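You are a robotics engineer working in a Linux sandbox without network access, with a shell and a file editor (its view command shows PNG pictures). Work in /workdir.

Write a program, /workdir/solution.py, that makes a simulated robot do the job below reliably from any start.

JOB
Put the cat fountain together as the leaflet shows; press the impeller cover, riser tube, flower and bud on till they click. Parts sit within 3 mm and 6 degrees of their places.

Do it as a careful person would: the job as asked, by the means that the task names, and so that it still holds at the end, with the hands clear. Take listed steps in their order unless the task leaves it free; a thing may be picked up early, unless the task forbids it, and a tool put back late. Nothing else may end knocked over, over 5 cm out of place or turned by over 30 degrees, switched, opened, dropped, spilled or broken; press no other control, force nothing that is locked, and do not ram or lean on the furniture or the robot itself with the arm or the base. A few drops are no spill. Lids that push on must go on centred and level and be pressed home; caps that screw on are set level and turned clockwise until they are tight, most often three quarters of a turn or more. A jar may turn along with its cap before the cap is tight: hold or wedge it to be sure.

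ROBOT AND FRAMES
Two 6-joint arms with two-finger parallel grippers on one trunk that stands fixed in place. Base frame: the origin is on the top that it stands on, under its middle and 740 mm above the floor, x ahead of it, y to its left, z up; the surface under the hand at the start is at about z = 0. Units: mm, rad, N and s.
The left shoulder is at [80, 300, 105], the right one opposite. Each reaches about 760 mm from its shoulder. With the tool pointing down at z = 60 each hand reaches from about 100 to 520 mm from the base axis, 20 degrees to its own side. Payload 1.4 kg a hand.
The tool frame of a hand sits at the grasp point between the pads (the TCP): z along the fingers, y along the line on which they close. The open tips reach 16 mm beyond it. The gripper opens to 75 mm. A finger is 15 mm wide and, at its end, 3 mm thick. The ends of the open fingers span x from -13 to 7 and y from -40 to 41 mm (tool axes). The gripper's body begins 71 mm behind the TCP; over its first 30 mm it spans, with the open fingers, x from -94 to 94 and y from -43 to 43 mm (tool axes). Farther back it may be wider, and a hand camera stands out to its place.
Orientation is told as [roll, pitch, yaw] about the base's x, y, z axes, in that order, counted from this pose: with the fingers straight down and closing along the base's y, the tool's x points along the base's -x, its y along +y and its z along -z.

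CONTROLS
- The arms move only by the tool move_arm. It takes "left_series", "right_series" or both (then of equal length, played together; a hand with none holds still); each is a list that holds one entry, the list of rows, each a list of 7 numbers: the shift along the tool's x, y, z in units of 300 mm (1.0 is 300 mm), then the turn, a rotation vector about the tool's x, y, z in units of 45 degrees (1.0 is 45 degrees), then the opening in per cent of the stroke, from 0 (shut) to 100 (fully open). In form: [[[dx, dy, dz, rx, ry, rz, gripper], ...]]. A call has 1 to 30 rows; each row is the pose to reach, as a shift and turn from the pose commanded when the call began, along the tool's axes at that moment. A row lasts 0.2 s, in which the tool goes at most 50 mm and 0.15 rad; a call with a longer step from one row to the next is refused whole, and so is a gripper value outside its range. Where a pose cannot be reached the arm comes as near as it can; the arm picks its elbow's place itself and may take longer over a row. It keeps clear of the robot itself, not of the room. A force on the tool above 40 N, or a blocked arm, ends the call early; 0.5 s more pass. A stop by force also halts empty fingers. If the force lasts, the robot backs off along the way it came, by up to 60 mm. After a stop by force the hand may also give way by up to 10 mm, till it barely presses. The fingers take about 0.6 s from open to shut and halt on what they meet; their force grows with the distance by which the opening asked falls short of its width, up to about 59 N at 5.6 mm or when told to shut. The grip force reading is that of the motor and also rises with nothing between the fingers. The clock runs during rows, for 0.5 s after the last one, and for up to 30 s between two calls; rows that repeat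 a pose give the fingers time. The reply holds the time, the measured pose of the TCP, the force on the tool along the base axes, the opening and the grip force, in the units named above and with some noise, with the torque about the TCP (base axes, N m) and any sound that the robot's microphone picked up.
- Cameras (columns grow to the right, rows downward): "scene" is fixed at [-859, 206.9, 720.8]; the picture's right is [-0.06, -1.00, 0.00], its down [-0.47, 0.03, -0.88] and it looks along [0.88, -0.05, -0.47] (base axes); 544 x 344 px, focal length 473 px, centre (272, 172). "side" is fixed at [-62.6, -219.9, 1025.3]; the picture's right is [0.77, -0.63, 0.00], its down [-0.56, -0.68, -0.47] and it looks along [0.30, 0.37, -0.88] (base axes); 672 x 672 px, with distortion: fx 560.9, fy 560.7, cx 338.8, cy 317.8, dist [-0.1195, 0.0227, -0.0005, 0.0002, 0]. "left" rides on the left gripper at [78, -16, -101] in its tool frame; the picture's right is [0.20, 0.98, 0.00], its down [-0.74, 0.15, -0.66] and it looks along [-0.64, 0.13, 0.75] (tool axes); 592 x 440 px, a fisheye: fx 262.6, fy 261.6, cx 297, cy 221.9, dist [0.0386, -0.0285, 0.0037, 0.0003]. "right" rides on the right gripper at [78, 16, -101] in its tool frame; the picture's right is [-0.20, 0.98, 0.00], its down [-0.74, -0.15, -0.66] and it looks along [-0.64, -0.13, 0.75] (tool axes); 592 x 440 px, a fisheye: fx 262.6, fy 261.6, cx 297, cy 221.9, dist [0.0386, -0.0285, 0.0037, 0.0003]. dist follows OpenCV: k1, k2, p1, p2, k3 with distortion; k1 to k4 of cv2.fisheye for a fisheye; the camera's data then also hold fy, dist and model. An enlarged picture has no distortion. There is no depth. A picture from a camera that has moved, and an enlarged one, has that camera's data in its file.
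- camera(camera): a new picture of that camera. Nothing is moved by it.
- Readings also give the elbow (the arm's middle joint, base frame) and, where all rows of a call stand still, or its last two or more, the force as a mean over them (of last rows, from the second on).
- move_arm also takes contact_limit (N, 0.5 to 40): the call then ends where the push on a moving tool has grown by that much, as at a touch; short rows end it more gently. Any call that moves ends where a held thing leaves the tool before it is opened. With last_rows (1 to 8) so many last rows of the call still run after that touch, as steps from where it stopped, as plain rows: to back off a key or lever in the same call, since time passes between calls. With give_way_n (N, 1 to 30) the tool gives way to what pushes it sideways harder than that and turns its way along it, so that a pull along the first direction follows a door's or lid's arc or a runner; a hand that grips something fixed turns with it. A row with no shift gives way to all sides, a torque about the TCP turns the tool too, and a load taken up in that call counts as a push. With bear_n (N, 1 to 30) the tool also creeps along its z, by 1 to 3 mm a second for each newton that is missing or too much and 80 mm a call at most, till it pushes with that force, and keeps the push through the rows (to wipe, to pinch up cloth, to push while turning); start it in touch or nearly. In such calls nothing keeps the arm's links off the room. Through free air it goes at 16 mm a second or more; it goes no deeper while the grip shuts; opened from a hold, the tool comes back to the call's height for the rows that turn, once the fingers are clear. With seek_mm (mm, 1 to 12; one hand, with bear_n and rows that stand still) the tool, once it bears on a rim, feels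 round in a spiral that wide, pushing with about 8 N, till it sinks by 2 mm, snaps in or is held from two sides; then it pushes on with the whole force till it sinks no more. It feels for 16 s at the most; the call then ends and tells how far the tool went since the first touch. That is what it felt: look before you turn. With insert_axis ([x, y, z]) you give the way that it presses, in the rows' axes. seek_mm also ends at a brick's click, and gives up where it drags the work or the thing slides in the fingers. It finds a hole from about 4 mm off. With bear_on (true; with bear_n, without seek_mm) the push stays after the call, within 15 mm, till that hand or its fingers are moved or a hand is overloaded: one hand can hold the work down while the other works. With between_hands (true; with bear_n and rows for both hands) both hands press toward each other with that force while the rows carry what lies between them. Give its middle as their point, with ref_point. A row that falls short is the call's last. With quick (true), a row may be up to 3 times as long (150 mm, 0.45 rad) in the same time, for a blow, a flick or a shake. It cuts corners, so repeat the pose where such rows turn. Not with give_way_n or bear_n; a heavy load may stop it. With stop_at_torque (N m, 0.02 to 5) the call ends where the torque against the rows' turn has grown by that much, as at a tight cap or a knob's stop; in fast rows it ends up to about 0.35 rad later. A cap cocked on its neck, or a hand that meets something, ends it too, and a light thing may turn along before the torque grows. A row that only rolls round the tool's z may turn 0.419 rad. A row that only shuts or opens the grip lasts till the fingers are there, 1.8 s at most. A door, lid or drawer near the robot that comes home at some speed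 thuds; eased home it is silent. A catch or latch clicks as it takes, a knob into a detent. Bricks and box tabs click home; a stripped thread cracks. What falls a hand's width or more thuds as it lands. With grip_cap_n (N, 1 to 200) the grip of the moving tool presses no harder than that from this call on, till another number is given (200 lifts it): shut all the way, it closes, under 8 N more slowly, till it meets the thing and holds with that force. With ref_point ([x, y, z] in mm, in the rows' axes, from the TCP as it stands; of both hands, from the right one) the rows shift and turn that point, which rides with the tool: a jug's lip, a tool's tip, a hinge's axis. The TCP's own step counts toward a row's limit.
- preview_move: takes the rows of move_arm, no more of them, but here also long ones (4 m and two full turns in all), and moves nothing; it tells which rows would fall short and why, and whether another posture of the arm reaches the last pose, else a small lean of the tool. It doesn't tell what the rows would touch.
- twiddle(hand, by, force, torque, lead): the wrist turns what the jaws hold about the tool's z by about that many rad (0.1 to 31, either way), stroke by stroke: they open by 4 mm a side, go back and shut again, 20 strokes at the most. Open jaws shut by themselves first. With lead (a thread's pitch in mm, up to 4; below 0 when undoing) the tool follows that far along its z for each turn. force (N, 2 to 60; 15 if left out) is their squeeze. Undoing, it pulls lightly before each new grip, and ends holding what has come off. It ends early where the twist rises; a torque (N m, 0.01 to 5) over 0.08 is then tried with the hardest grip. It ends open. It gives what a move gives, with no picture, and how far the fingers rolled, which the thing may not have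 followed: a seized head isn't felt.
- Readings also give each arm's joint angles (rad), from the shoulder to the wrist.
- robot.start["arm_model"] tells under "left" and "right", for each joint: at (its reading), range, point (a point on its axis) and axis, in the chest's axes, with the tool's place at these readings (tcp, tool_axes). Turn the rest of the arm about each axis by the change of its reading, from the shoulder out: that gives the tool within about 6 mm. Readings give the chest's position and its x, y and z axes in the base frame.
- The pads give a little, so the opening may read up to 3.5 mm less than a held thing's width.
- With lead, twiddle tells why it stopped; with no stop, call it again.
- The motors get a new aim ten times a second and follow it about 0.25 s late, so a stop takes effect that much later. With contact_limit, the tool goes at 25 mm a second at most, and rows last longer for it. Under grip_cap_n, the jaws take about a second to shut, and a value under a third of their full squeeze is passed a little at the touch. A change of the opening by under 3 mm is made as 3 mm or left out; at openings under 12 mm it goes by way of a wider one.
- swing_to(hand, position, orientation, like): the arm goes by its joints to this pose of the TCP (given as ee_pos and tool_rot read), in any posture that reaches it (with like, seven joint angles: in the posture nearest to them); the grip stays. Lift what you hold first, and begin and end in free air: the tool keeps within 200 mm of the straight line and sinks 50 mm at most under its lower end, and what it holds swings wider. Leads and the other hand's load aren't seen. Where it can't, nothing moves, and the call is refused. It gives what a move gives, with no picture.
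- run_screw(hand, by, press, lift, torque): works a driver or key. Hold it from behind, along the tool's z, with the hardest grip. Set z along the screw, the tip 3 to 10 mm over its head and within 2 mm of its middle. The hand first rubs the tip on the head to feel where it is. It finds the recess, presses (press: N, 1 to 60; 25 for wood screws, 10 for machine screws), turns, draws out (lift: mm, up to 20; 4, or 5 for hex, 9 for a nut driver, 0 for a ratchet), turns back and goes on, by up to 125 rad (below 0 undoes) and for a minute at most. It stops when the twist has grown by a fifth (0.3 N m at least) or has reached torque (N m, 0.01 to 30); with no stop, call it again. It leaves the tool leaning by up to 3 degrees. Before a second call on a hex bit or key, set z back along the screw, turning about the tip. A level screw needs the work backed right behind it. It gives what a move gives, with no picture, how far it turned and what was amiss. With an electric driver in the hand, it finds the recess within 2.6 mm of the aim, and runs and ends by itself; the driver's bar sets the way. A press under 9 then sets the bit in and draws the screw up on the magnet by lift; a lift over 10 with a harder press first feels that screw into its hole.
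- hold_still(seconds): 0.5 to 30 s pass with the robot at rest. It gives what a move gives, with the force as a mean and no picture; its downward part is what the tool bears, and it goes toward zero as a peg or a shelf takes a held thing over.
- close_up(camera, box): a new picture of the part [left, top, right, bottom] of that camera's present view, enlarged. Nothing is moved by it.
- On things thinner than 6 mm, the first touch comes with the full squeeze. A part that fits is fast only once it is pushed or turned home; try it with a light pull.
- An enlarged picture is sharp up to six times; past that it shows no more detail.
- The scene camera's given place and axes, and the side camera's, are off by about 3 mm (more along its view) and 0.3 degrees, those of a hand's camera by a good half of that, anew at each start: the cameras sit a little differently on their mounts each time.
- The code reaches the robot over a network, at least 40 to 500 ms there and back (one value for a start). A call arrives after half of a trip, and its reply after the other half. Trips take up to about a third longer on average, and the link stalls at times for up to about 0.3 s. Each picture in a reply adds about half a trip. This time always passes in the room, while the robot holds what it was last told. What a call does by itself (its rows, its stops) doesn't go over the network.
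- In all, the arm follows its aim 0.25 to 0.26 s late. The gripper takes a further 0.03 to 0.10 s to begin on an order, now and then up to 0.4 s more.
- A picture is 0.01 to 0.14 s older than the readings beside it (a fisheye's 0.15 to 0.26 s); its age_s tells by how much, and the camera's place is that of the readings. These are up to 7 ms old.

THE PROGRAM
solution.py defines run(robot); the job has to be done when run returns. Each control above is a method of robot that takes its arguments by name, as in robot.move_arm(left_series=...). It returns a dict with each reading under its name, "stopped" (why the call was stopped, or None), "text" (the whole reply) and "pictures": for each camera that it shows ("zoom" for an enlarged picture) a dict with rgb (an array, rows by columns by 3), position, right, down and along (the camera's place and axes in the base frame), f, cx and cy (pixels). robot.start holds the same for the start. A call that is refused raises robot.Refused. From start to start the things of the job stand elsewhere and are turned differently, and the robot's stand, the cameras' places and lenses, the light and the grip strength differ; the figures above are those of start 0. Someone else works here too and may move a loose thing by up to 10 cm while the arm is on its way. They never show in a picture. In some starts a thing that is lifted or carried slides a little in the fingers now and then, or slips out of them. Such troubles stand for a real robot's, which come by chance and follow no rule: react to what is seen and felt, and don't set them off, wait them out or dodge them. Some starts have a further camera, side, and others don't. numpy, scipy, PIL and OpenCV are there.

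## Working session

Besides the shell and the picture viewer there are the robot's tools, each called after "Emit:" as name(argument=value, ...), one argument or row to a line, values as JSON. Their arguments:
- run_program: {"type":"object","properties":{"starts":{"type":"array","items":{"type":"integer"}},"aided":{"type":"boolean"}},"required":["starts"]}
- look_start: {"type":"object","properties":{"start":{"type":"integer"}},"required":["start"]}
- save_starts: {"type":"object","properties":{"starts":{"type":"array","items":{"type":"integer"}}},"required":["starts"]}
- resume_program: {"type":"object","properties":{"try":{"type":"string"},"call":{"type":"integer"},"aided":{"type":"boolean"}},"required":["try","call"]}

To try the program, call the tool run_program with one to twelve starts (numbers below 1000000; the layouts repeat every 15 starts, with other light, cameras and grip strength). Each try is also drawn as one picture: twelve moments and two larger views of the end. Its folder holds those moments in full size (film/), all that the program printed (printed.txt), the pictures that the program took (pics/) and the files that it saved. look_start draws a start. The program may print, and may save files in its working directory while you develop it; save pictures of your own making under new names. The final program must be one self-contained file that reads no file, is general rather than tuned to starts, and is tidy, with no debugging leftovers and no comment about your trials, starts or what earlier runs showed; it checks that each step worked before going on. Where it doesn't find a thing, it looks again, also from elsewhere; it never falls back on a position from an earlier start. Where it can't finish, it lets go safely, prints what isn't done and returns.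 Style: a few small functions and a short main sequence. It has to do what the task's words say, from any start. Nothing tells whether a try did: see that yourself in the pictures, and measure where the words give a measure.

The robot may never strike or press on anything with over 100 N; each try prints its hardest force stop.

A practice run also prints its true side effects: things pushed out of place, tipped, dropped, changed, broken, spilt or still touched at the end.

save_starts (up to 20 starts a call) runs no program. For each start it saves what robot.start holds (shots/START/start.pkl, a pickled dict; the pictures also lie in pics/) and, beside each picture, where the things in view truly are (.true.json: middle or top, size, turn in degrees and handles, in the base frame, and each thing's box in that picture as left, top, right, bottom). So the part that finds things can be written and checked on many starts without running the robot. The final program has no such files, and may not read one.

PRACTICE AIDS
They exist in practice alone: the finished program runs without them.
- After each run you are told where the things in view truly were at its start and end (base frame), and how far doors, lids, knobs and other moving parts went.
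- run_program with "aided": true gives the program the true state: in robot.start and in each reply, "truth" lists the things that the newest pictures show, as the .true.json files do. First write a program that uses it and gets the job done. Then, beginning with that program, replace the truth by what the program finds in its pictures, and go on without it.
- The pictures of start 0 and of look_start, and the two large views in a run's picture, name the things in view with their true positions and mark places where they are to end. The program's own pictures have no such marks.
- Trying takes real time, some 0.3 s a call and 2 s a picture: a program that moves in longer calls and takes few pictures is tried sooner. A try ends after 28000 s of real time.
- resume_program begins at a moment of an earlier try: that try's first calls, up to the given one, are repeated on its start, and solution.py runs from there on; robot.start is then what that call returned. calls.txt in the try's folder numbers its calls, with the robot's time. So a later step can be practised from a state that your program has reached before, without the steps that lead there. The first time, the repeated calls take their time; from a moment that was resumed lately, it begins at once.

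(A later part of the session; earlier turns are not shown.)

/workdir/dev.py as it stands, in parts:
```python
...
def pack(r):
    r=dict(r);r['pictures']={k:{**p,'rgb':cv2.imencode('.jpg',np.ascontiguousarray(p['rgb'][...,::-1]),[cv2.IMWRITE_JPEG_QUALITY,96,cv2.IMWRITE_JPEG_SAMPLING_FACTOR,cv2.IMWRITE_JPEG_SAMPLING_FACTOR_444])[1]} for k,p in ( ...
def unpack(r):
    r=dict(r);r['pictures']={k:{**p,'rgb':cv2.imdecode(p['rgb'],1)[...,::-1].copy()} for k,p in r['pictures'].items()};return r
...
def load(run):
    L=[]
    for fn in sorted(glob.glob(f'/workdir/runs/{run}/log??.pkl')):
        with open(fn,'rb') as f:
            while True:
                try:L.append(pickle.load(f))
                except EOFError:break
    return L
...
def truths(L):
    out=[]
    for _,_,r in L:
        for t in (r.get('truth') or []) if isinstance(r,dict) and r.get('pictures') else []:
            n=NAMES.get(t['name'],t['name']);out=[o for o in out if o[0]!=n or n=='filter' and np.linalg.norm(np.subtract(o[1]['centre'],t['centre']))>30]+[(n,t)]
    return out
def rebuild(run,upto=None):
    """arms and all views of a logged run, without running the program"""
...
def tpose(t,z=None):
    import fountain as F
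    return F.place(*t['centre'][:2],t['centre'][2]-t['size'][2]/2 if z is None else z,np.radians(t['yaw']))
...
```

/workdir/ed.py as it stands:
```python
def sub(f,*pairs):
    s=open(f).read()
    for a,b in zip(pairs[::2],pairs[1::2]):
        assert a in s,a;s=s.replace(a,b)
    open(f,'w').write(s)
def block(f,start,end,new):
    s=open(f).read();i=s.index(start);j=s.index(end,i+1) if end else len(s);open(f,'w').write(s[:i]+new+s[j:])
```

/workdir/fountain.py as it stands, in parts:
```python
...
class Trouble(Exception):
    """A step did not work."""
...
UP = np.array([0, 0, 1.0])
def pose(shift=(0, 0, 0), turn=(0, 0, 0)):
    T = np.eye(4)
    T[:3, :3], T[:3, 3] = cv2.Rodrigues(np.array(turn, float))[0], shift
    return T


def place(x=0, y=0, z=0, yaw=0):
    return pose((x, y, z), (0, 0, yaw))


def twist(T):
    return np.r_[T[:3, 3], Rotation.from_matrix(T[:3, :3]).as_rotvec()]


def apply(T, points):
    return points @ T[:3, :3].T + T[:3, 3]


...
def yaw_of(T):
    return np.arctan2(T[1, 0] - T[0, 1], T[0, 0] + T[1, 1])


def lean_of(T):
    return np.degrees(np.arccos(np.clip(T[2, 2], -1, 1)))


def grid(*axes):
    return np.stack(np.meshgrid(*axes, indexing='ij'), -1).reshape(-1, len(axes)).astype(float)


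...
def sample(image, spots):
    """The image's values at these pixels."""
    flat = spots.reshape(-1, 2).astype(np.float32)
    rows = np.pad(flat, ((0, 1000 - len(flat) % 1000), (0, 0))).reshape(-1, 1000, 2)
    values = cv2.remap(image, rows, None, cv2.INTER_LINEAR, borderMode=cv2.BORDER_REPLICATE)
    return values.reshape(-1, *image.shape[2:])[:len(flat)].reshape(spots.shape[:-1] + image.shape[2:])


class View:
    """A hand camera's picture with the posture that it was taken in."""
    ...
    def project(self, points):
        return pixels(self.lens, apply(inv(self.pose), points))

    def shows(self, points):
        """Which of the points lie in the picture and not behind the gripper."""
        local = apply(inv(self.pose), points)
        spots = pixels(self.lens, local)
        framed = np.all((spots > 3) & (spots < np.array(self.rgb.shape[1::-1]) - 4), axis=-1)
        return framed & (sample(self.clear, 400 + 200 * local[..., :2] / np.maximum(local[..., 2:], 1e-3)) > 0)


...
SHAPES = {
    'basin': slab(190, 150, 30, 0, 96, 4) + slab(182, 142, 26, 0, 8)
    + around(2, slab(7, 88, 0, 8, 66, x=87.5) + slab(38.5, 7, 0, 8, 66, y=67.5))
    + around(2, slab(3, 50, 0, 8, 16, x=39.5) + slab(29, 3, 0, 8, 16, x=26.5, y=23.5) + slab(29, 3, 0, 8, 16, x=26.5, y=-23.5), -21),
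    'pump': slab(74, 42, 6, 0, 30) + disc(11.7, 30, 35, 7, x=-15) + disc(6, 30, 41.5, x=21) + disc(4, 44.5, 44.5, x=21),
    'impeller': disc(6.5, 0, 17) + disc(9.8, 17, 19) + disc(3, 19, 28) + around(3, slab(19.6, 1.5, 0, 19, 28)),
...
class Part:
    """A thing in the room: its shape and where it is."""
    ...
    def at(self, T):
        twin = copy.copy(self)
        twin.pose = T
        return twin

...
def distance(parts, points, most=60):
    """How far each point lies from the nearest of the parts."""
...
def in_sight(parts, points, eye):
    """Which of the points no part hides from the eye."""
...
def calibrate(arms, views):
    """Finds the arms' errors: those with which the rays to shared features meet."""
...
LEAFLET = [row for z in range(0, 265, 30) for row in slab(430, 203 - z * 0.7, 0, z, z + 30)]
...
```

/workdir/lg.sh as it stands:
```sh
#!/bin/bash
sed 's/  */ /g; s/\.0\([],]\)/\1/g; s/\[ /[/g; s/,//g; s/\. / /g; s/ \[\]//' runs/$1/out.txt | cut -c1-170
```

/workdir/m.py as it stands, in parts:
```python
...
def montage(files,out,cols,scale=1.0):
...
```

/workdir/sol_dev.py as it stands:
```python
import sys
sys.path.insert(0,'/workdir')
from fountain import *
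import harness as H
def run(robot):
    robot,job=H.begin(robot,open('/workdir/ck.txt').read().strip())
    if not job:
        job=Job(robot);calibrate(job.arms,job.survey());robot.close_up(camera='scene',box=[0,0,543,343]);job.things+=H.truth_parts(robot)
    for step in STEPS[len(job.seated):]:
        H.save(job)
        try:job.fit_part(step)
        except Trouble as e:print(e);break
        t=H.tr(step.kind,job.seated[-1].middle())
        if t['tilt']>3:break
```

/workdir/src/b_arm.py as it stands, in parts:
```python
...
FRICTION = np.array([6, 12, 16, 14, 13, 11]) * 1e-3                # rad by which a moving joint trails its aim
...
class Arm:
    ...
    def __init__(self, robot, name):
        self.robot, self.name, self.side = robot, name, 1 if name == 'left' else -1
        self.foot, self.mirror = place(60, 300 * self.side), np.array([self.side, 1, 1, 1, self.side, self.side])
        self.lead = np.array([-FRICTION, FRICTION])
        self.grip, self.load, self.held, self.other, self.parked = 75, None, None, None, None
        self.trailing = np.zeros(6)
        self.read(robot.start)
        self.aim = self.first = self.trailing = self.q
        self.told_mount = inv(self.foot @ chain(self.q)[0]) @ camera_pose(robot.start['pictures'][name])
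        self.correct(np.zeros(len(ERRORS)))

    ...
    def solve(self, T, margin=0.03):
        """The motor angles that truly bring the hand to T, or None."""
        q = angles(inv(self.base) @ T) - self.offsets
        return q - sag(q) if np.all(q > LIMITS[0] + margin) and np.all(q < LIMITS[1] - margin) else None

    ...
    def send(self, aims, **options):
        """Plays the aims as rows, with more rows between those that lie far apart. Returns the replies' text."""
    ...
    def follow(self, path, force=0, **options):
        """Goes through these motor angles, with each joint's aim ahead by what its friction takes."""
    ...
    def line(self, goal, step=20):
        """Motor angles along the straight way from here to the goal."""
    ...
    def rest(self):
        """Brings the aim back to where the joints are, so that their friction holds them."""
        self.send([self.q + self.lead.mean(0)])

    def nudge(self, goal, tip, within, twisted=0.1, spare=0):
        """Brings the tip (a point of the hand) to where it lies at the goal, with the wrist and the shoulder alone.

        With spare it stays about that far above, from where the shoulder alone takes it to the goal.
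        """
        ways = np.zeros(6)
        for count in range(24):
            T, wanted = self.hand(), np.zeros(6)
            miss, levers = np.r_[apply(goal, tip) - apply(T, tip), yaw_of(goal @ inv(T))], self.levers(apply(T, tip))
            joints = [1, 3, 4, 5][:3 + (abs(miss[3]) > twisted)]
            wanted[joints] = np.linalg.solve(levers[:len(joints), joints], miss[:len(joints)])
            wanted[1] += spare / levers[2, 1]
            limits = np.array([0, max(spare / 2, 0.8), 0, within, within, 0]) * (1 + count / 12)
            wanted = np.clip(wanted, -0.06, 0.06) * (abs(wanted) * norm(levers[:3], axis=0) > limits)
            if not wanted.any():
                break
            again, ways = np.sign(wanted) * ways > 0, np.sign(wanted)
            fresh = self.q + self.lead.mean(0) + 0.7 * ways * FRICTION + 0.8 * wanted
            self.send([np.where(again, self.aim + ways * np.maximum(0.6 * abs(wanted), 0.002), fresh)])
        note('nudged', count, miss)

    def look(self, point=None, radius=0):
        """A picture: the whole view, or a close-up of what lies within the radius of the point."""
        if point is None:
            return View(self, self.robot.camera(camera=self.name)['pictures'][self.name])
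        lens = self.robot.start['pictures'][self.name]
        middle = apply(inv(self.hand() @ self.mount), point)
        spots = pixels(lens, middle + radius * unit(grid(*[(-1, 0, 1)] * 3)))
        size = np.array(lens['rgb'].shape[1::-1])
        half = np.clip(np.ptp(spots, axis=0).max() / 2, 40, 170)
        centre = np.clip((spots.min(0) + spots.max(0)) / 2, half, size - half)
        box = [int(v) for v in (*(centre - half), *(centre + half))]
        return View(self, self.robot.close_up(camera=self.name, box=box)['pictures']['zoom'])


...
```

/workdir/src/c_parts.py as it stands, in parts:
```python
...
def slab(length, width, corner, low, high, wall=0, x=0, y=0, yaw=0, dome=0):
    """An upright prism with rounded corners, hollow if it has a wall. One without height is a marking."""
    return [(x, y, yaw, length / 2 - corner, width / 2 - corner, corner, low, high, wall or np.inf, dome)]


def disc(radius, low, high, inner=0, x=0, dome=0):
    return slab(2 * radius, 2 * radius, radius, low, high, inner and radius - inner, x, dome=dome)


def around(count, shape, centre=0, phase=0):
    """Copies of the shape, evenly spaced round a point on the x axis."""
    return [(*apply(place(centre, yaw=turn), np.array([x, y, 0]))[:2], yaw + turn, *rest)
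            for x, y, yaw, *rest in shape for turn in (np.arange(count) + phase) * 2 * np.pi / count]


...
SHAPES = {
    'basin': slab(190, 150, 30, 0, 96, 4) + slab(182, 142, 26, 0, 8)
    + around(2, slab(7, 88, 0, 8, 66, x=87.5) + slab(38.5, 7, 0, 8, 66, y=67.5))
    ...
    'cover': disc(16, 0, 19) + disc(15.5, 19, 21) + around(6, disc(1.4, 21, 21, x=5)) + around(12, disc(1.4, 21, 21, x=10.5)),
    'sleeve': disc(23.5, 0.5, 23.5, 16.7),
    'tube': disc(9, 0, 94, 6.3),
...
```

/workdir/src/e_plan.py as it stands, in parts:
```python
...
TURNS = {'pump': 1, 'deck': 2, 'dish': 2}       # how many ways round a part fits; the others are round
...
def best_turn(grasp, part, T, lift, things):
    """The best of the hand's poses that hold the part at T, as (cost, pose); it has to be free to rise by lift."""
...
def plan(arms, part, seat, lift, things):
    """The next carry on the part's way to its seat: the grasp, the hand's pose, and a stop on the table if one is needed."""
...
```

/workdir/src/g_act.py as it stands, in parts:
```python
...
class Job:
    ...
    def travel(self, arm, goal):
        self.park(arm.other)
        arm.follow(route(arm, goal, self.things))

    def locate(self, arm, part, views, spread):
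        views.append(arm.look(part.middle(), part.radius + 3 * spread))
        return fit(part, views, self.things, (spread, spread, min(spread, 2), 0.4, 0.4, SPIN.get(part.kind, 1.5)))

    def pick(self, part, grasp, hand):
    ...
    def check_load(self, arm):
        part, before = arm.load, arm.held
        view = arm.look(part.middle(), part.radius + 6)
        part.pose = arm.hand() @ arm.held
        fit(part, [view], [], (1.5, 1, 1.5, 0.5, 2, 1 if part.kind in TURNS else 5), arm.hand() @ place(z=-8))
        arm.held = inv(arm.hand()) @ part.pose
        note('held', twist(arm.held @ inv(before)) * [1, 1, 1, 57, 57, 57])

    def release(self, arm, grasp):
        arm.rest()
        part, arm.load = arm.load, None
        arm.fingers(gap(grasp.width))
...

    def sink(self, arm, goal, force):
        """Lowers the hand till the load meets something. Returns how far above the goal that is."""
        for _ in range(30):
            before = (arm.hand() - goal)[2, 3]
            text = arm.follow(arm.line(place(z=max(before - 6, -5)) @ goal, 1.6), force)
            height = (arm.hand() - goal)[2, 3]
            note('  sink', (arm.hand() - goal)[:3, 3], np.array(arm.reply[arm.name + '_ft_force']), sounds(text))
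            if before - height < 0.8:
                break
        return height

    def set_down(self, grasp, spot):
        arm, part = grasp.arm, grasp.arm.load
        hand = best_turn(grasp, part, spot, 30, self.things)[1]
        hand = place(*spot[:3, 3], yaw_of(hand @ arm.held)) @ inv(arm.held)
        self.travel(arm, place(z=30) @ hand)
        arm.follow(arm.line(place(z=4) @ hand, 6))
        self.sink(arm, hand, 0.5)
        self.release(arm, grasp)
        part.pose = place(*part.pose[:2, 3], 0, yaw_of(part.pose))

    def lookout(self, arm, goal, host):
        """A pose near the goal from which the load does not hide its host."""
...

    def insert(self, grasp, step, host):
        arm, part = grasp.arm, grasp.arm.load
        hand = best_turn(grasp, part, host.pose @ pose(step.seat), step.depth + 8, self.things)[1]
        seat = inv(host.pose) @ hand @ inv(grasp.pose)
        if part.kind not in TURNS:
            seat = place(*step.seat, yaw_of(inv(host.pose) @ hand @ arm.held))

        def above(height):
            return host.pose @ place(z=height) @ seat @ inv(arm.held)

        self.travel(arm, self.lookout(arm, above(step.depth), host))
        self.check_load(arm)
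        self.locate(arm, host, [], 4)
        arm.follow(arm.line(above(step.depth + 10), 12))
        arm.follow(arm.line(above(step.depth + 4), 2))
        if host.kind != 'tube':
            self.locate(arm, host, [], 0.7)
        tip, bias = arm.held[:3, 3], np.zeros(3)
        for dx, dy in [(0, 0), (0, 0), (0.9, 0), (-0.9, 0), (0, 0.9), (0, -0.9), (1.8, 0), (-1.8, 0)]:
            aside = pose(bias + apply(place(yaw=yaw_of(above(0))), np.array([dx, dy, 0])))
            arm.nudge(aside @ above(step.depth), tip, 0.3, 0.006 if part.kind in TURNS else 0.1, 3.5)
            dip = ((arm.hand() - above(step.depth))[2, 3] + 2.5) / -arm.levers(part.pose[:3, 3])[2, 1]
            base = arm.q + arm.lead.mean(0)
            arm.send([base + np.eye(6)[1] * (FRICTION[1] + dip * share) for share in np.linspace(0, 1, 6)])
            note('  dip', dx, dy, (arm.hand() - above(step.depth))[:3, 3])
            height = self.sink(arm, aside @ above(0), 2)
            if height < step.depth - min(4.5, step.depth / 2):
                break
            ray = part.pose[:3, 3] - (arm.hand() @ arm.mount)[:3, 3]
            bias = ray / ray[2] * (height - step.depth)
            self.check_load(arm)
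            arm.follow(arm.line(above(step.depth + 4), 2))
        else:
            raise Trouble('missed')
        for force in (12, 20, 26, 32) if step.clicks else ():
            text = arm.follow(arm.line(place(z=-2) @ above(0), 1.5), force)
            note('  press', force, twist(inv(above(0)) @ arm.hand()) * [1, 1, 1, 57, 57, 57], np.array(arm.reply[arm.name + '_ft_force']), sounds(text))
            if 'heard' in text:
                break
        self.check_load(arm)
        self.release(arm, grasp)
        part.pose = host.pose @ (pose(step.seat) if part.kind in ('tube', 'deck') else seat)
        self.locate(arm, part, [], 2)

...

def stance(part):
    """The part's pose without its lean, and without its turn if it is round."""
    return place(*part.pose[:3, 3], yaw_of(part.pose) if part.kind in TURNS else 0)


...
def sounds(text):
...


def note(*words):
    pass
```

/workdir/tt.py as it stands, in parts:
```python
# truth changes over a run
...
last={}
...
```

```bash
cd /workdir
python - <<'E'
from ed import *
block('src/b_arm.py','    def nudge(','    def look(','''    def nudge(self, goal, tip, within, twisted=0.1, spare=0):
        """Brings the tip (a point of the hand) to where it lies at the goal, by short kicks of wrist and shoulder.

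        With spare it stays about that far above, from where the shoulder alone takes it to the goal.
        """
        self.rest()
        for count in range(24):
            T, wanted = self.hand(), np.zeros(6)
            miss, levers = np.r_[apply(goal, tip) - apply(T, tip), yaw_of(goal @ inv(T))], self.levers(apply(T, tip))
            joints = [1, 3, 4, 5][:3 + (abs(miss[3]) > twisted)]
            wanted[joints] = np.linalg.solve(levers[:len(joints), joints], miss[:len(joints)])
            wanted[1] += spare / levers[2, 1]
            limits = np.array([0, max(spare / 2, 0.8), 0, within, within, 0]) * (1 + count / 12)
            wanted = np.clip(wanted, -0.04, 0.04) * (abs(wanted) * norm(levers[:3], axis=0) > limits)
            if not wanted.any():
                break
            ways, target = np.sign(wanted), self.q + wanted
            calm = np.where(ways, target + self.lead.mean(0), self.aim)
            self.send([calm + ways * self.kick + np.clip(wanted, -0.01, 0.01), calm])
            short = np.clip(ways * (target - self.q) / (abs(wanted) + 0.001), -1, 1)
            self.kick = np.clip(self.kick + 0.003 * short, FRICTION, 2.5 * FRICTION)
        note('nudged', count, miss)

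''')
sub('src/b_arm.py','self.lead = np.array([-FRICTION, FRICTION])','self.lead, self.kick = np.array([-FRICTION, FRICTION]), 1.6 * FRICTION')
block('src/c_parts.py',"    'basin':","    'sleeve':","""    'basin': slab(190, 150, 29.5, 0, 96, 4) + slab(182, 142, 25.5, 0, 8)
    + around(2, slab(6, 87, 0, 8, 66.5, x=88) + slab(37, 6, 0, 8, 66.5, y=68))
    + around(2, slab(3, 50, 0, 8, 16, x=39.4) + slab(29, 3, 0, 8, 16, x=26.4, y=23.5) + slab(29, 3, 0, 8, 16, x=26.4, y=-23.5), -21),
    'pump': slab(74, 42, 5.2, 0, 30) + disc(11.9, 30, 35.4, 7.2, x=-15) + disc(6, 30, 42.1, x=21) + disc(3.9, 44.1, 44.1, x=21),
    'impeller': disc(6.7, 1, 17.3) + disc(9.8, 17.3, 19.4) + disc(3, 19.4, 28) + around(3, slab(19.55, 1.5, 0, 19.4, 28)),
    'cover': disc(16, 0, 19.9) + around(6, disc(1.4, 20.8, 20.8, x=5)) + around(12, disc(1.4, 20.8, 20.8, x=10.5)),
""")
block('src/e_plan.py',"Step = ","TRUNK =","""# gates: the heights over its seat at which a part has to get past a rim; leave: the height at which the fingers let go.
Step = collections.namedtuple('Step', 'kind host seat gates clicks leave', defaults=(False, 0))
STEPS = [Step('pump', 'basin', (-21, 0, 8), [8]), Step('impeller', 'pump', (-15, 0, 19), [16.5]),
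         Step('cover', 'pump', (-15, 0, 30), [17, 5.5], True), Step('sleeve', 'cover', (0, 0, 0), [21], leave=8),
         Step('tube', 'pump', (21, 0, 30), [14], True), Step('deck', 'tube', (0, 0, 28), [66, 30]),
         Step('filter', 'deck', (-54, 0, 4), [5]), Step('filter', 'deck', (54, 0, 4), [5]),
         Step('dish', 'tube', (0, 0, 52), [36, 6]), Step('flower', 'tube', (0, 0, 80), [14], True),
         Step('bud', 'flower', (0, 0, 19), [10], True)]
""")
block('src/g_act.py','    def sink(','    def set_down(','''    def sink(self, arm, goal, force, enough=-4):
        """Lowers the hand till the load meets something or is low enough. Returns how far above the goal it then is."""
        for _ in range(30):
            before = (arm.hand() - goal)[2, 3]
            if before < enough:
                break
            text = arm.follow(arm.line(place(z=max(before - 6, enough - 2)) @ goal, 1.6), force)
            note('  sink', (arm.hand() - goal)[:3, 3], np.array(arm.reply[arm.name + '_ft_force']), sounds(text))
            if before - (arm.hand() - goal)[2, 3] < 0.8:
                break
        return (arm.hand() - goal)[2, 3]

''')
block('src/g_act.py','    def insert(','def stance(','''    def insert(self, grasp, step, host):
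        arm, part = grasp.arm, grasp.arm.load
        hand = best_turn(grasp, part, host.pose @ pose(step.seat + step.leave * UP), step.gates[0] + 14 - step.leave, self.things)[1]
        seat = place(*step.seat, yaw_of(inv(host.pose) @ hand @ (inv(grasp.pose) if part.kind in TURNS else arm.held)))

        def above(height, turn=0):
            return host.pose @ place(z=height) @ seat @ place(yaw=turn) @ inv(arm.held)

        self.travel(arm, self.lookout(arm, above(step.gates[0]), host))
        self.check_load(arm)
        self.locate(arm, host, [], 4)
        arm.follow(arm.line(above(step.gates[0] + 10), 12))
        for gate in step.gates:
            arm.follow(arm.line(above(gate + 4), 2))
            if host.kind != 'tube':
                self.locate(arm, host, [], 0.7)
            bias, top = np.zeros(3), gate
            for dx, dy in [(0, 0), (0, 0), (0.9, 0), (-0.9, 0), (0, 0.9), (0, -0.9), (1.8, 0), (-1.8, 0)]:
                aside = pose(bias + apply(place(yaw=yaw_of(above(0))), np.array([dx, dy, 0])))
                arm.nudge(aside @ above(gate), arm.held[:3, 3], 0.3, 0.006 if part.kind in TURNS else 0.1, 3.5)
                dip = ((arm.hand() - aside @ above(gate))[2, 3] + 2.5) / -arm.levers(part.pose[:3, 3])[2, 1]
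                arm.send([arm.aim + np.eye(6)[1] * (FRICTION[1] + dip * share) for share in np.linspace(0, 1, 6)])
                note('  dip', gate, dx, dy, (arm.hand() - above(gate))[:3, 3])
                passed = gate - min(5, 0.6 * gate)
                height = self.sink(arm, aside @ above(0), 2, passed) + bias[2]
                if height < passed + bias[2]:
                    break
                ray = part.pose[:3, 3] - (arm.hand() @ arm.mount)[:3, 3]
                bias = ray / ray[2] * (height - gate)
                self.check_load(arm)
                arm.follow(arm.line(above(height + 6), 2))
            else:
                raise Trouble('missed')
        self.sink(arm, aside @ above(0), 2, step.leave or -4)
        for force in (12, 20, 26, 32) if step.clicks else ():
            text = arm.follow(arm.line(place(z=-2) @ aside @ above(0), 1.5), force)
            note('  press', force, twist(inv(above(0)) @ arm.hand()) * [1, 1, 1, 57, 57, 57], np.array(arm.reply[arm.name + '_ft_force']), sounds(text))
            if 'heard' in text:
                break
        self.check_load(arm)
        self.release(arm, grasp)
        part.pose = host.pose @ (pose(step.seat) if part.kind in ('tube', 'deck') else seat)
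        self.locate(arm, part, [], 2)

    def fit_part(self, step):
        part = next(thing for thing in self.things if thing.kind == step.kind and thing not in self.seated)
        host = next(thing for thing in self.things if thing.kind == step.host)
        while True:
            grasp, hand, stop = plan(self.arms, part, host.pose @ pose(step.seat + step.leave * UP), step.gates[0] + 14 - step.leave, self.things)
            note('==', part.kind, grasp.arm.name, lean_of(grasp.pose), stop is not None and stop[:2, 3])
            self.pick(part, grasp, hand)
            if stop is None:
                break
            self.set_down(grasp, stop)
        self.insert(grasp, step, host)
        self.seated.append(part)


''')
E
./build.sh; cp sol_dev.py solution.py; python -c "import fountain"
```

```text
(no output)
```

Emit:
run_program(
  starts=[35,41,34],
  aided=true,
)

```text
start 35: the program ran to its end; ended at 430 s after 238 calls; force stops 0; side effects: none; picture: runs/020_start35/film.png
truly, at the start (base frame, mm): fountain basin middle [214.0, 209.0, 48.0], turned -98.0 degrees; fountain pump middle [460.0, 369.0, 22.0], turned 25.0 degrees; pump impeller middle [382.0, 245.0, 14.0], turned 31.0 degrees; sponge sleeve middle [403.0, 685.0, 12.0], turned 78.0 degrees; filter deck middle [308.0, 443.0, 11.0], turned -97.0 degrees; carbon filter middle [408.0, -161.0, 8.0], turned -43.0 degrees; carbon filter middle [360.0, -275.0, 8.0], turned -1.0 degrees; drinking dish middle [164.0, -12.0, 13.0], turned -10.0 degrees; impeller cover middle [413.0, 297.0, 11.0], turned -152.0 degrees; riser tube middle [416.0, 3.0, 53.0], turned -75.0 degrees; flower spout middle [298.0, 592.0, 15.0], turned -20.0 degrees; flower bud middle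 [334.0, -159.0, 9.0], turned 126.0 degrees; leaflet middle [628.0, 274.0, 133.0], turned -93.0 degrees; drying stand middle [408.0, 34.0, 12.0], turned -75.0 degrees
truly, at the end (base frame, mm): fountain basin middle [197.0, 214.0, 48.0], turned -89.0 degrees; fountain pump middle [457.0, 368.0, 22.0], turned 40.0 degrees; pump impeller middle [195.0, 249.0, 22.0], turned -93.0 degrees; filter deck middle [308.0, 443.0, 11.0], turned -97.0 degrees; carbon filter middle [408.0, -161.0, 8.0], turned -43.0 degrees; carbon filter middle [360.0, -275.0, 8.0], turned -1.0 degrees; drinking dish middle [164.0, -12.0, 13.0], turned -10.0 degrees; impeller cover middle [193.0, 280.0, 30.0], turned -125.0 degrees; riser tube middle [416.0, 3.0, 53.0], turned -75.0 degrees; flower spout middle [298.0, 592.0, 15.0], turned -20.0 degrees; flower bud middle [334.0, -159.0, 9.0], turned 126.0 degrees; drying stand middle [408.0, 34.0, 12.0], turned -75.0 degrees; leaflet middle [628.0, 274.0, 133.0], turned -93.0 degrees

start 41: the program ran to its end; ended at 201 s after 99 calls; force stops 0; side effects: cf impeller is still touched; picture: runs/020_start41/film.png
truly, at the start (base frame, mm): fountain basin middle [272.0, 82.0, 48.0], turned 179.0 degrees; fountain pump middle [428.0, 240.0, 22.0], turned -107.0 degrees; pump impeller middle [487.0, -265.0, 14.0], turned -75.0 degrees; sponge sleeve middle [192.0, 523.0, 12.0], turned 99.0 degrees; filter deck middle [244.0, 308.0, 11.0], turned 28.0 degrees; carbon filter middle [487.0, 57.0, 8.0], turned 153.0 degrees; carbon filter middle [523.0, -128.0, 8.0], turned -50.0 degrees; drinking dish middle [259.0, -157.0, 13.0], turned -108.0 degrees; impeller cover middle [460.0, 367.0, 11.0], turned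 124.0 degrees; riser tube middle [423.0, -133.0, 53.0], turned -91.0 degrees; flower spout middle [459.0, 490.0, 15.0], turned -113.0 degrees; flower bud middle [472.0, -334.0, 9.0], turned -21.0 degrees; drying stand middle [424.0, -101.0, 12.0], turned -91.0 degrees; leaflet middle [631.0, 330.0, 133.0], turned -97.0 degrees
truly, at the end (base frame, mm): fountain basin middle [272.0, 82.0, 48.0], turned 179.0 degrees; fountain pump middle [292.0, 83.0, 30.0], turned 179.0 degrees; pump impeller middle [304.0, 80.0, 72.0], turned -1.0 degrees; sponge sleeve middle [192.0, 523.0, 12.0], turned 99.0 degrees; filter deck middle [244.0, 308.0, 11.0], turned 28.0 degrees; carbon filter middle [487.0, 57.0, 8.0], turned 153.0 degrees; carbon filter middle [523.0, -128.0, 8.0], turned -50.0 degrees; drinking dish middle [259.0, -157.0, 13.0], turned -108.0 degrees; impeller cover middle [460.0, 367.0, 11.0], turned 124.0 degrees; riser tube middle [423.0, -133.0, 53.0], turned -91.0 degrees; flower spout middle [459.0, 490.0, 15.0], turned -113.0 degrees; flower bud middle [472.0, -334.0, 9.0], turned -21.0 degrees; drying stand middle [424.0, -101.0, 12.0], turned -91.0 degrees; leaflet middle [631.0, 330.0, 133.0], turned -97.0 degrees

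start 34: the program ran to its end; ended at 140 s after 81 calls; force stops 0; side effects: none; picture: runs/020_start34/film.png
truly, at the start (base frame, mm): fountain basin middle [315.0, 275.0, 48.0], turned -29.0 degrees; fountain pump middle [485.0, 234.0, 22.0], turned -90.0 degrees; pump impeller middle [217.0, -167.0, 14.0], turned 62.0 degrees; sponge sleeve middle [505.0, 670.0, 12.0], turned 23.0 degrees; filter deck middle [203.0, 564.0, 11.0], turned 6.0 degrees; carbon filter middle [509.0, -58.0, 8.0], turned -160.0 degrees; carbon filter middle [484.0, -167.0, 8.0], turned -48.0 degrees; drinking dish middle [292.0, -6.0, 13.0], turned -88.0 degrees; impeller cover middle [406.0, 541.0, 11.0], turned -145.0 degrees; riser tube middle [462.0, 70.0, 53.0], turned -95.0 degrees; flower spout middle [407.0, 646.0, 15.0], turned -112.0 degrees; flower bud middle [268.0, -247.0, 9.0], turned -172.0 degrees; drying stand middle [465.0, 102.0, 12.0], turned -95.0 degrees; leaflet middle [687.0, 346.0, 133.0], turned -96.0 degrees
truly, at the end (base frame, mm): fountain basin middle [315.0, 275.0, 48.0], turned -29.0 degrees; fountain pump middle [295.0, 285.0, 30.0], turned -30.0 degrees; pump impeller middle [217.0, -167.0, 14.0], turned 62.0 degrees; sponge sleeve middle [505.0, 670.0, 12.0], turned 23.0 degrees; filter deck middle [203.0, 564.0, 11.0], turned 6.0 degrees; carbon filter middle [509.0, -58.0, 8.0], turned -160.0 degrees; carbon filter middle [484.0, -167.0, 8.0], turned -48.0 degrees; drinking dish middle [292.0, -6.0, 13.0], turned -88.0 degrees; impeller cover middle [406.0, 541.0, 11.0], turned -145.0 degrees; riser tube middle [462.0, 70.0, 53.0], turned -95.0 degrees; flower spout middle [407.0, 646.0, 15.0], turned -112.0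 degrees; flower bud middle [268.0, -247.0, 9.0], turned -172.0 degrees; drying stand middle [465.0, 102.0, 12.0], turned -95.0 degrees; leaflet middle [687.0, 346.0, 133.0], turned -96.0 degrees
```

```bash
cd /workdir; ./lg.sh 020_start35 | head -12; ./lg.sh 020_start41; ./lg.sh 020_start34; python tt.py 020_start35 pump | head
```

```text
47 == pump left 18.0 False
49 fit pump 0.79 moved [-1.6 2.6 -0.1 0.2 0.1 0.3] err [-2.5 1.6 -0 ] true [460 369 22] 0
51 fit pump 0.71 moved [-0.1 -1.1 -0 0 -0 -0.1] err [-2.1 0.6 -0.1] true [460 369 22] 0
56 nudged 4 [0.1 -0.3 -0.9 0 ]
58 gripped 41.9 [0.4 0.2 0.9]
60 fit pump 0.68 moved [0.1 0.4 0.5 0.5 -0 -0.2] err [-1.3 0.4 1.5] true [456 369 42] 2
60 held [0.3 0.1 0.5 0.5 -0 -0.3]
62 fit pump 0.19 moved [0.7 -0.3 0.2 0.1 0.3 -0.1] err [-15.5 -7.1 126.8] true [457 368 22] 0
62 held [0.9 -0.4 -0 0 0.3 -0.1]
63 fit basin 0 moved [0 0 0 0 0 0.] err [0 0 0.] true [214 209 48] 0
68 fit basin 0.46 moved [0.5 -1.8 1.7 -0.2 0.2 -0.8] err [-1.7 -0.5 1.7] true [214 209 48] 0
93 nudged 23 [-133.1 37.1 -85.8 -0 ]
47 == pump left 12.0 False
49 fit pump 0.77 moved [-0.6 0.9 0.3 0.2 0.1 0.6] err [1 0.2 0.4] true [428 240 22] 0
51 fit pump 0.77 moved [-0.1 0 0.1 0.1 0 0.1] err [0.9 0.3 0.5] true [428 240 22] 0
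53 nudged 1 [-0.7 -0.3 0 -0 ]
55 gripped 41.8 [0.4 -0.3 -0.1]
57 fit pump 0.75 moved [0.1 0.6 0.2 0.5 -0.1 0.1] err [1.4 0.3 0.6] true [426 240 45] 1
57 held [0 -0.4 0.2 -0.5 0.1 0.2]
60 fit pump 0.68 moved [-0.2 0.1 -0 0 -0 -0 ] err [0.1 -1.3 -0 ] true [290 83 77] 1
60 held [0.2 -0.1 -0.1 -0 0 -0 ]
61 fit basin 0.76 moved [-0.6 0.5 -1.3 -0.1 0.6 0.1] err [0.1 -0.6 -1.3] true [272 82 48] 0
64 fit basin 0.7 moved [-0.3 0.5 0.1 0.2 0.1 -0.2] err [0.2 -0.9 -1.2] true [272 82 48] 0
69 nudged 4 [-0.4 0.4 -2.3 0 ]
70 dip 8 0 0 [0.1 0.1 -1.4]
71 sink [-1.1 0.5 0.8] [4.6 -3.9 4.6]
72 sink [-0.7 0.7 0.5] [2.5 -2.9 11.4]
73 fit pump 0.65 moved [-0.2 -0.1 -0 -0.1 0.1 -0.1] err [0.8 -1.6 -0.4] true [292 83 30] 0
73 held [0.1 0.1 -0.1 0.1 -0.1 -0.1]
77 fit pump 0.76 moved [1.2 -0.4 0.9 -0.1 -0.2 -0.3] err [0.3 -2 0 ] true [292 83 30] 0
77 == impeller right 6.0 False
80 fit impeller 0.77 moved [1 1.2 1.1 0 -0.1 -0.2] err [1.4 -0.7 1.1] true [487 -265 14] 0
82 fit impeller 0.77 moved [-0.3 -0.3 -0.6 0 -0.1 0.1] err [1 -0.4 0.5] true [487 -265 14] 0
91 nudged 8 [0.4 -0.8 -1.2 0 ]
93 gripped 18.7 [-0.1 0.8 1.1]
95 fit impeller 0.75 moved [0.3 0.8 0.3 1.2 -0.7 0.2] err [1.4 0.3 1.7] true [485 -265 36] 1
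95 held [0.1 0.1 0.3 -0.7 -1.2 0.2]
98 fit impeller 0.69 moved [0.2 0.2 0 0 -0.1 -0.1] err [1.8 -0.7 2.1] true [304 80 72] 1
98 held [0.2 -0.1 -0 -0.1 -0 -0.1]
99 fit pump 0.72 moved [-1.4 -0.1 2.3 0.1 -0.4 -0.3] err [1.8 -2 2.3] true [292 83 30] 0
the right arm does not reach
47 == pump left 6.0 False
50 fit pump 0.81 moved [-1.7 0.1 0.7 0.4 -0.2 -0.1] err [-0.1 1.8 0.7] true [485 234 22] 0
52 fit pump 0.79 moved [0.2 0.6 -0.1 0.2 -0.1 -0 ] err [0.5 1.7 0.6] true [485 234 22] 0
57 nudged 4 [-0.6 -0 0.1 -0 ]
59 gripped 41.7 [-0.1 0.5 -0.1]
61 fit pump 0.76 moved [-0.4 -0.5 0.4 0.2 0.1 0.3] err [0.2 1.6 2 ] true [484 235 46] 1
61 held [-0.4 -0.6 0.4 0.2 0.1 0.3]
64 fit pump 0.78 moved [0.1 0.1 -0.1 0 -0 -0.1] err [-0.8 -0.1 1.2] true [297 283 76] 1
64 held [0.1 0.1 -0.1 0 -0 -0.1]
65 fit basin 0.79 moved [-0.2 -0.3 -0.2 0.3 -0.5 -0.5] err [-0.8 -0.1 -0.2] true [315 275 48] 0
68 fit basin 0.69 moved [-0.7 1.1 0 -0.1 0.1 0.1] err [-0.8 1.2 -0.2] true [315 275 48] 0
73 nudged 4 [-1 0.2 -3.4 0 ]
74 dip 8 0 0 [-0.5 -0.4 -2.4]
75 sink [-1 -1.1 1.1] [4.5 -0.9 3.6]
76 sink [-1.1 -1.2 0.7] [4.7 -2 11.1]
77 fit pump 0.69 moved [0.1 0.1 -0.1 -0 -0.3 0.1] err [0 0.4 0.4] true [295 285 30] 0
77 held [-0 0.1 -0.1 -0 -0.3 0.1]
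81 fit pump 0.78 moved [-0.8 -0.8 1.4 0.1 0 -0.2] err [-0.1 1.2 1.1] true [295 285 30] 0
81 == impeller left 12.0 False
the left arm does not reach
0 start pump ([460.0, 369.0, 22.0], 0) (last seen 0 )
59 move_arm pump ([456.0, 369.0, 42.0], 2) (last seen 51 )
61 ['heard: thud', 'stopped in row 10 (left hand): the held thing left the tool; the commanded pose is now the measured one'] stopped in row 10 (left hand): the held thing left the tool; the commanded pose is now the measured one
61 move_arm pump ([457.0, 368.0, 22.0], 0) (last seen 60 )
100 ['the left upper arm leant on something, up to 12 N'] None
101 ['the left upper arm leant on something, up to 14 N'] None
105 ['the left upper arm leant on something, up to 6 N'] None
107 ['the left upper arm leant on something, up to 6 N'] None
108 ['the left upper arm leant on something, up to 5 N'] None
123 ['the left upper arm leant on something, up to 6 N'] None
```

```bash
cd /workdir && cat > sv.py <<'E'
# caches calibrated survey views of logged runs
import sys,os,pickle,dev,glob
from fountain import *
def get(run):
    fn=f'v/sv_{run}.pkl'
    if not os.path.exists(fn):
        R,arms,V=dev.rebuild(run,48);V=[v for v in V if v.lens.get('model')=='fisheye'][:20];n=calibrate(arms,V)
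        pickle.dump(([(v.arm.name,dev.pack({'pictures':{0:v.lens}}),v.pose,np.packbits(v.clear),v.links+v.arm.offsets) for v in V],dev.truths(R.L[:48]),n),open(fn,'wb'))
    D,T,n=pickle.load(open(fn,'rb'));V=[]
    for name,l,P,c,q in D:
        v=View.__new__(View);v.lens=dev.unpack(l)['pictures'][0];v.rgb=v.lens['rgb'];v.pose=P;v.lines=None;v.clear=np.unpackbits(c).reshape(800,800);v.name=name;v.q=q;V.append(v)
    return V,T
RUNS=['010_start30']+['011_start%d'%k for k in (31,32,33,34,35,36,37,38,39,40,43,44)]+['018_start41','018_start42']
if __name__=='__main__':
    for r in RUNS:
        V,T=get(r);print(r,len(V),len(T))
E
export OMP_NUM_THREADS=1; time python sv.py; python - <<'E'
import sv,m
V,T=sv.get('011_start38')
m.montage([v.rgb[...,::-1].copy() for v in V],'v/a.png',5,0.6)
E
```

```text
010_start30 20 14
011_start31 20 14
011_start32 20 14
011_start33 20 14
011_start34 20 14
011_start35 20 14
011_start36 20 14
011_start37 20 14
011_start38 20 14
011_start39 20 14
011_start40 20 14
011_start43 20 14
011_start44 20 14
018_start41 20 14
018_start42 20 14
real	1m14.030s
user	1m12.244s
sys	0m1.686s
```

View /workdir/v/a.png

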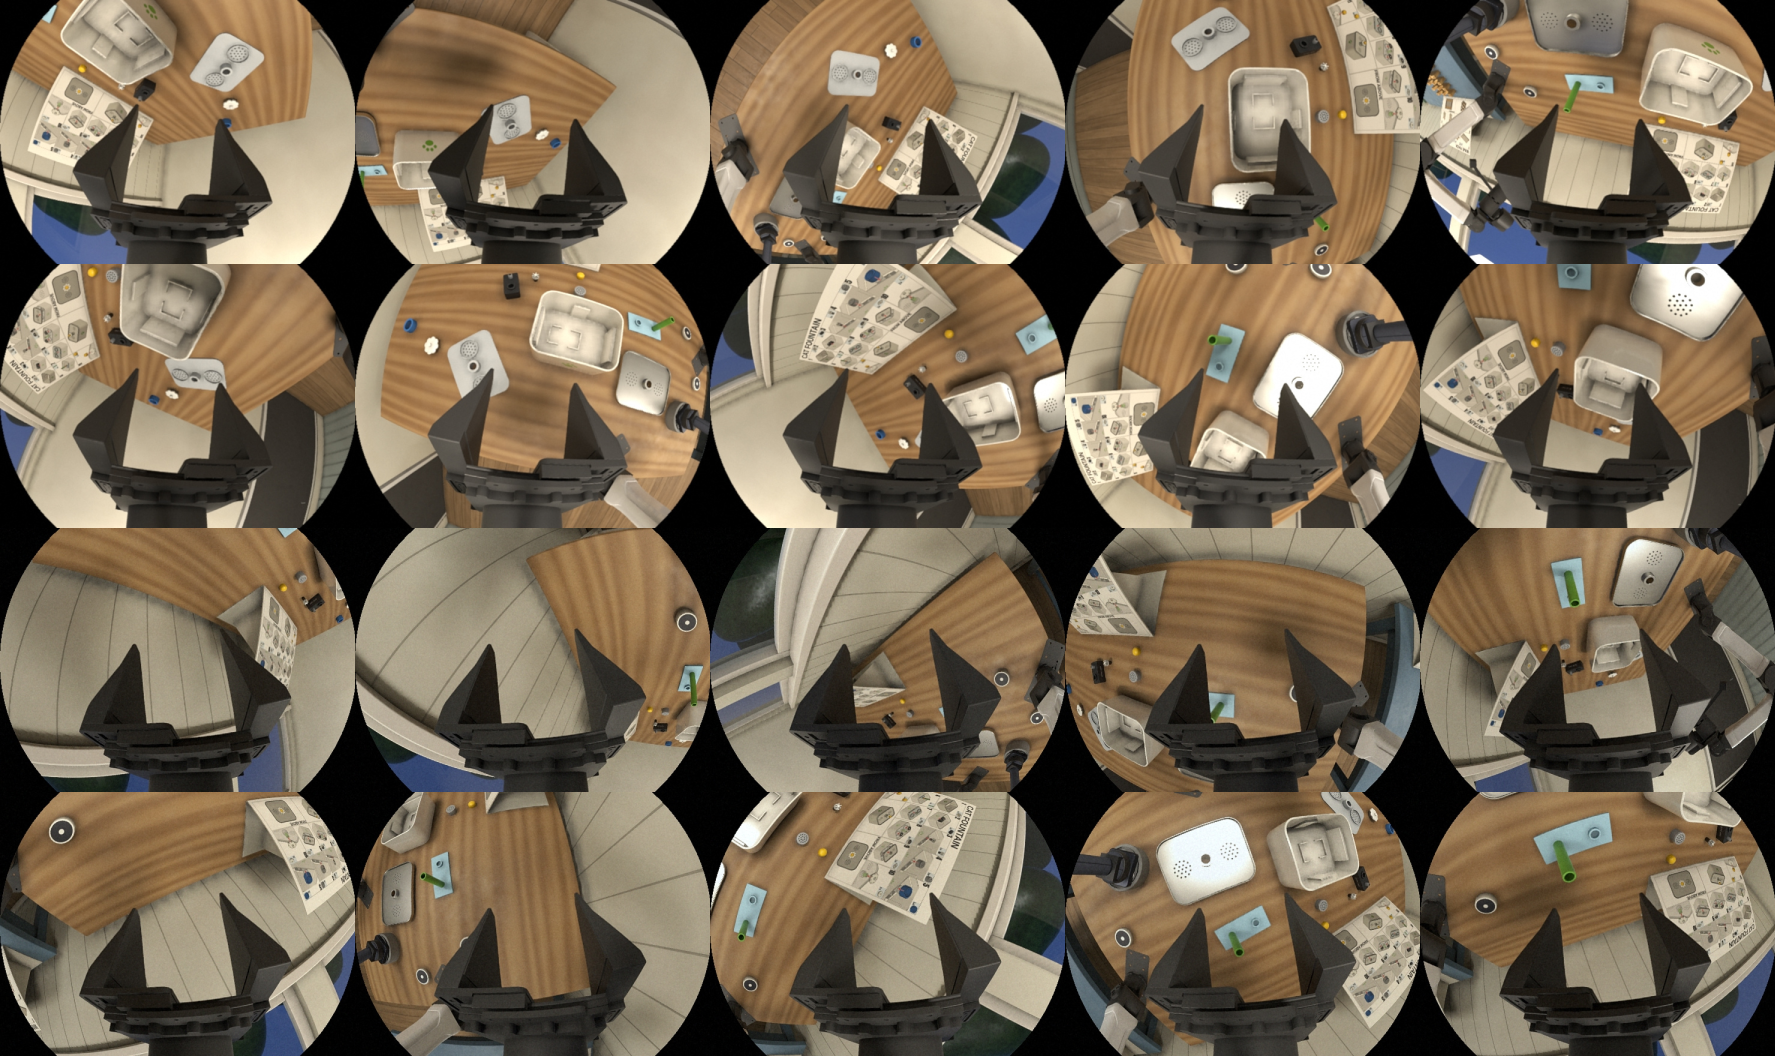

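```bash
cd /workdir && export OMP_NUM_THREADS=1; cat > t6.py <<'E'
import sv,dev,m
from fountain import *
PC={k:Part(k,np.eye(4)) for k in SHAPES}
ring=lambda r,z:np.array([(r*np.cos(t),r*np.sin(t),z) for t in np.arange(8)*.785])
PR=dict(basin=np.vstack([ring(50,8),[(95.2,0,50),(-95.2,0,50),(0,75.2,50)]]),pump=np.array([(0,0,30.1),(30,12,30.1),(-30,-12,30.1)]),impeller=ring(4,28.1),cover=ring(8,21),sleeve=ring(20,24),tube=ring(9.1,60)*[.3,.3,1],deck=grid((-60,0,60),(-50,50),[4.2]),filter=ring(13,16.2),dish=grid((-60,0,60),(-50,50),[9.5]),flower=ring(16,19.2),bud=ring(3,18),stand=grid((-55,0,55),(-20,20),[6]))
S={k:[] for k in [*PR,'wood']}
def feat(c):
    l=np.log(c+6.);return np.stack([l[...,0]-l[...,1],l[...,1]-l[...,2],l[...,1]],-1)
for r in sv.RUNS:
    V,T=sv.get(r);P=[PC[n].at(dev.tpose(t)) if n in PC else Part(n,dev.tpose(t),LEAFLET) for n,t in T]
    G=grid(np.arange(100,500,20),np.arange(-400,400,20),[0]);o=[]
    for name in('left','right'):
        W=[v for v in V if v.name==name];ref=np.median(np.vstack([feat(sample(v.rgb,v.project(G[v.shows(G)]))) for v in W]),0);ws=[]
        for v in W:
            g=G[v.shows(G)&(norm(G-v.pose[:3,3],axis=1)<550)];g=g[in_sight(P,g,v.pose[:3,3])&(distance(P,g)>8)];f=feat(sample(v.rgb,v.project(g)));ws.append(f)
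        ref2=np.median(np.vstack(ws),0);o+=[ref2,ref-ref2,np.std([np.median(w,0) for w in ws if len(w)>20],0)];S['wood']+=list(np.vstack(ws)-ref2)
        for v in W:
            for p in P:
                if p.kind in PR:
                    g=apply(p.pose,PR[p.kind]);g=g[v.shows(g)&(norm(g-v.pose[:3,3],axis=1)<600)];g=g[in_sight([x for x in P if x is not p or p.kind=='basin'],g,v.pose[:3,3])];S[p.kind]+=list(feat(sample(v.rgb,v.project(g)))-ref2)
    print(r[-2:],*o)
for k,s in S.items():print(k,len(s),*np.percentile(s,[3,20,50,80,97],axis=0).T)
E
python t6.py
```

```text
30 [0.26 0.39 4.61] [-0.02 -0.04  0.07] [0.01 0.02 0.04] [0.28 0.4  4.83] [-0.01 -0.02  0.03] [0.01 0.02 0.06]
31 [0.27 0.45 4.55] [-0.02 -0.04  0.07] [0.01 0.02 0.06] [0.3  0.46 4.54] [-0.01 -0.02  0.  ] [0.01 0.03 0.06]
32 [0.26 0.41 4.82] [-0.03 -0.05  0.08] [0.01 0.03 0.09] [0.28 0.42 4.93] [-0.01 -0.02  0.01] [0.01 0.03 0.08]
33 [0.28 0.41 4.72] [-0.05 -0.09  0.09] [0.01 0.03 0.06] [0.27 0.38 4.72] [-0.02 -0.03  0.01] [0.01 0.02 0.05]
34 [0.27 0.41 4.54] [-0.03 -0.05  0.08] [0.01 0.02 0.07] [0.27 0.39 4.84] [-0.01 -0.01  0.01] [0.01 0.02 0.06]
35 [0.3  0.41 4.62] [-0.02 -0.05  0.08] [0.01 0.03 0.07] [0.26 0.39 4.7 ] [-0.01 -0.02  0.02] [0.01 0.03 0.07]
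36 [0.28 0.38 4.7 ] [-0.06 -0.09  0.08] [0.02 0.03 0.1 ] [0.28 0.36 4.78] [-0.03 -0.05  0.03] [0.01 0.02 0.09]
37 [0.29 0.47 4.74] [-0.02 -0.02  0.04] [0.01 0.02 0.08] [0.33 0.47 4.77] [-0.02 -0.04  0.05] [0.02 0.03 0.09]
38 [0.27 0.4  4.82] [-0.01 -0.03  0.06] [0.01 0.02 0.06] [0.25 0.39 4.73] [-0.01 -0.02  0.02] [0.01 0.02 0.06]
39 [0.21 0.35 4.67] [-0.09 -0.11  0.11] [0.01 0.02 0.09] [0.25 0.37 4.73] [-0.03 -0.06  0.09] [0.01 0.02 0.09]
40 [0.26 0.46 4.83] [-0.02 -0.03  0.07] [0.01 0.02 0.08] [0.27 0.47 4.8 ] [-0.01 -0.03  0.03] [0.01 0.02 0.06]
43 [0.27 0.42 4.7 ] [-0.02 -0.04  0.1 ] [0.01 0.02 0.08] [0.29 0.41 4.76] [-0.01 -0.01  0.02] [0.01 0.02 0.07]
44 [0.25 0.41 4.64] [-0.01 -0.02  0.04] [0.01 0.02 0.07] [0.27 0.4  4.67] [-0.01 -0.02  0.02] [0.01 0.02 0.05]
41 [0.26 0.41 4.64] [-0.06 -0.1   0.11] [0.01 0.02 0.1 ] [0.24 0.38 4.77] [-0.03 -0.05  0.04] [0.01 0.02 0.06]
42 [0.24 0.42 4.63] [-0.04 -0.07  0.11] [0.01 0.02 0.06] [0.24 0.4  4.66] [-0.02 -0.04  0.05] [0.01 0.02 0.07]
basin 864 [-0.25 -0.21 -0.2  -0.19 -0.08] [-0.35 -0.29 -0.27 -0.25 -0.11] [-0.15  0.23  0.48  0.6   0.78]
pump 371 [-0.27 -0.25 -0.22 -0.2  -0.15] [-0.35 -0.33 -0.31 -0.28 -0.23] [-1.13 -0.93 -0.81 -0.69 -0.1 ]
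impeller 1122 [-0.24 -0.22 -0.21 -0.19 -0.14] [-0.33 -0.3  -0.28 -0.26 -0.2 ] [-0.06  0.27  0.42  0.56  0.7 ]
cover 880 [-0.25 -0.24 -0.23 -0.22 -0.21] [-0.35 -0.34 -0.32 -0.31 -0.28] [-0.17  0.09  0.2   0.28  0.39]
sleeve 578 [-0.8  -0.74 -0.68 -0.54 -0.3 ] [-0.78 -0.75 -0.72 -0.67 -0.52] [-0.48 -0.22 -0.07  0.02  0.09]
tube 1302 [-0.64 -0.6  -0.58 -0.55 -0.49] [0.09 0.42 0.58 0.65 0.71] [-0.34 -0.1   0.01  0.09  0.25]
deck 502 [-0.26 -0.25 -0.24 -0.24 -0.23] [-0.36 -0.34 -0.34 -0.33 -0.31] [0.19 0.41 0.49 0.56 0.66]
filter 1970 [-0.25 -0.23 -0.21 -0.19 -0.17] [-0.41 -0.38 -0.36 -0.33 -0.27] [-0.84 -0.68 -0.57 -0.36  0.1 ]
dish 660 [-0.3  -0.26 -0.22 -0.21 -0.19] [-0.45 -0.37 -0.3  -0.28 -0.23] [-0.11  0.08  0.43  0.75  0.9 ]
flower 456 [-0.26 -0.23 -0.22 -0.22 -0.21] [-0.34 -0.31 -0.3  -0.29 -0.28] [0.48 0.63 0.7  0.76 0.81]
bud 896 [-0.17 -0.08 -0.04 -0.02 -0.  ] [0.4  0.62 0.84 1.08 1.31] [0.25 0.42 0.51 0.58 0.66]
stand 918 [-0.45 -0.43 -0.42 -0.41 -0.39] [-0.42 -0.41 -0.4  -0.39 -0.35] [0.16 0.39 0.49 0.57 0.64]
wood 53880 [-0.06 -0.02  0.    0.02  0.04] [-0.11 -0.05  0.    0.03  0.07] [-0.41 -0.14  0.    0.11  0.24]
```

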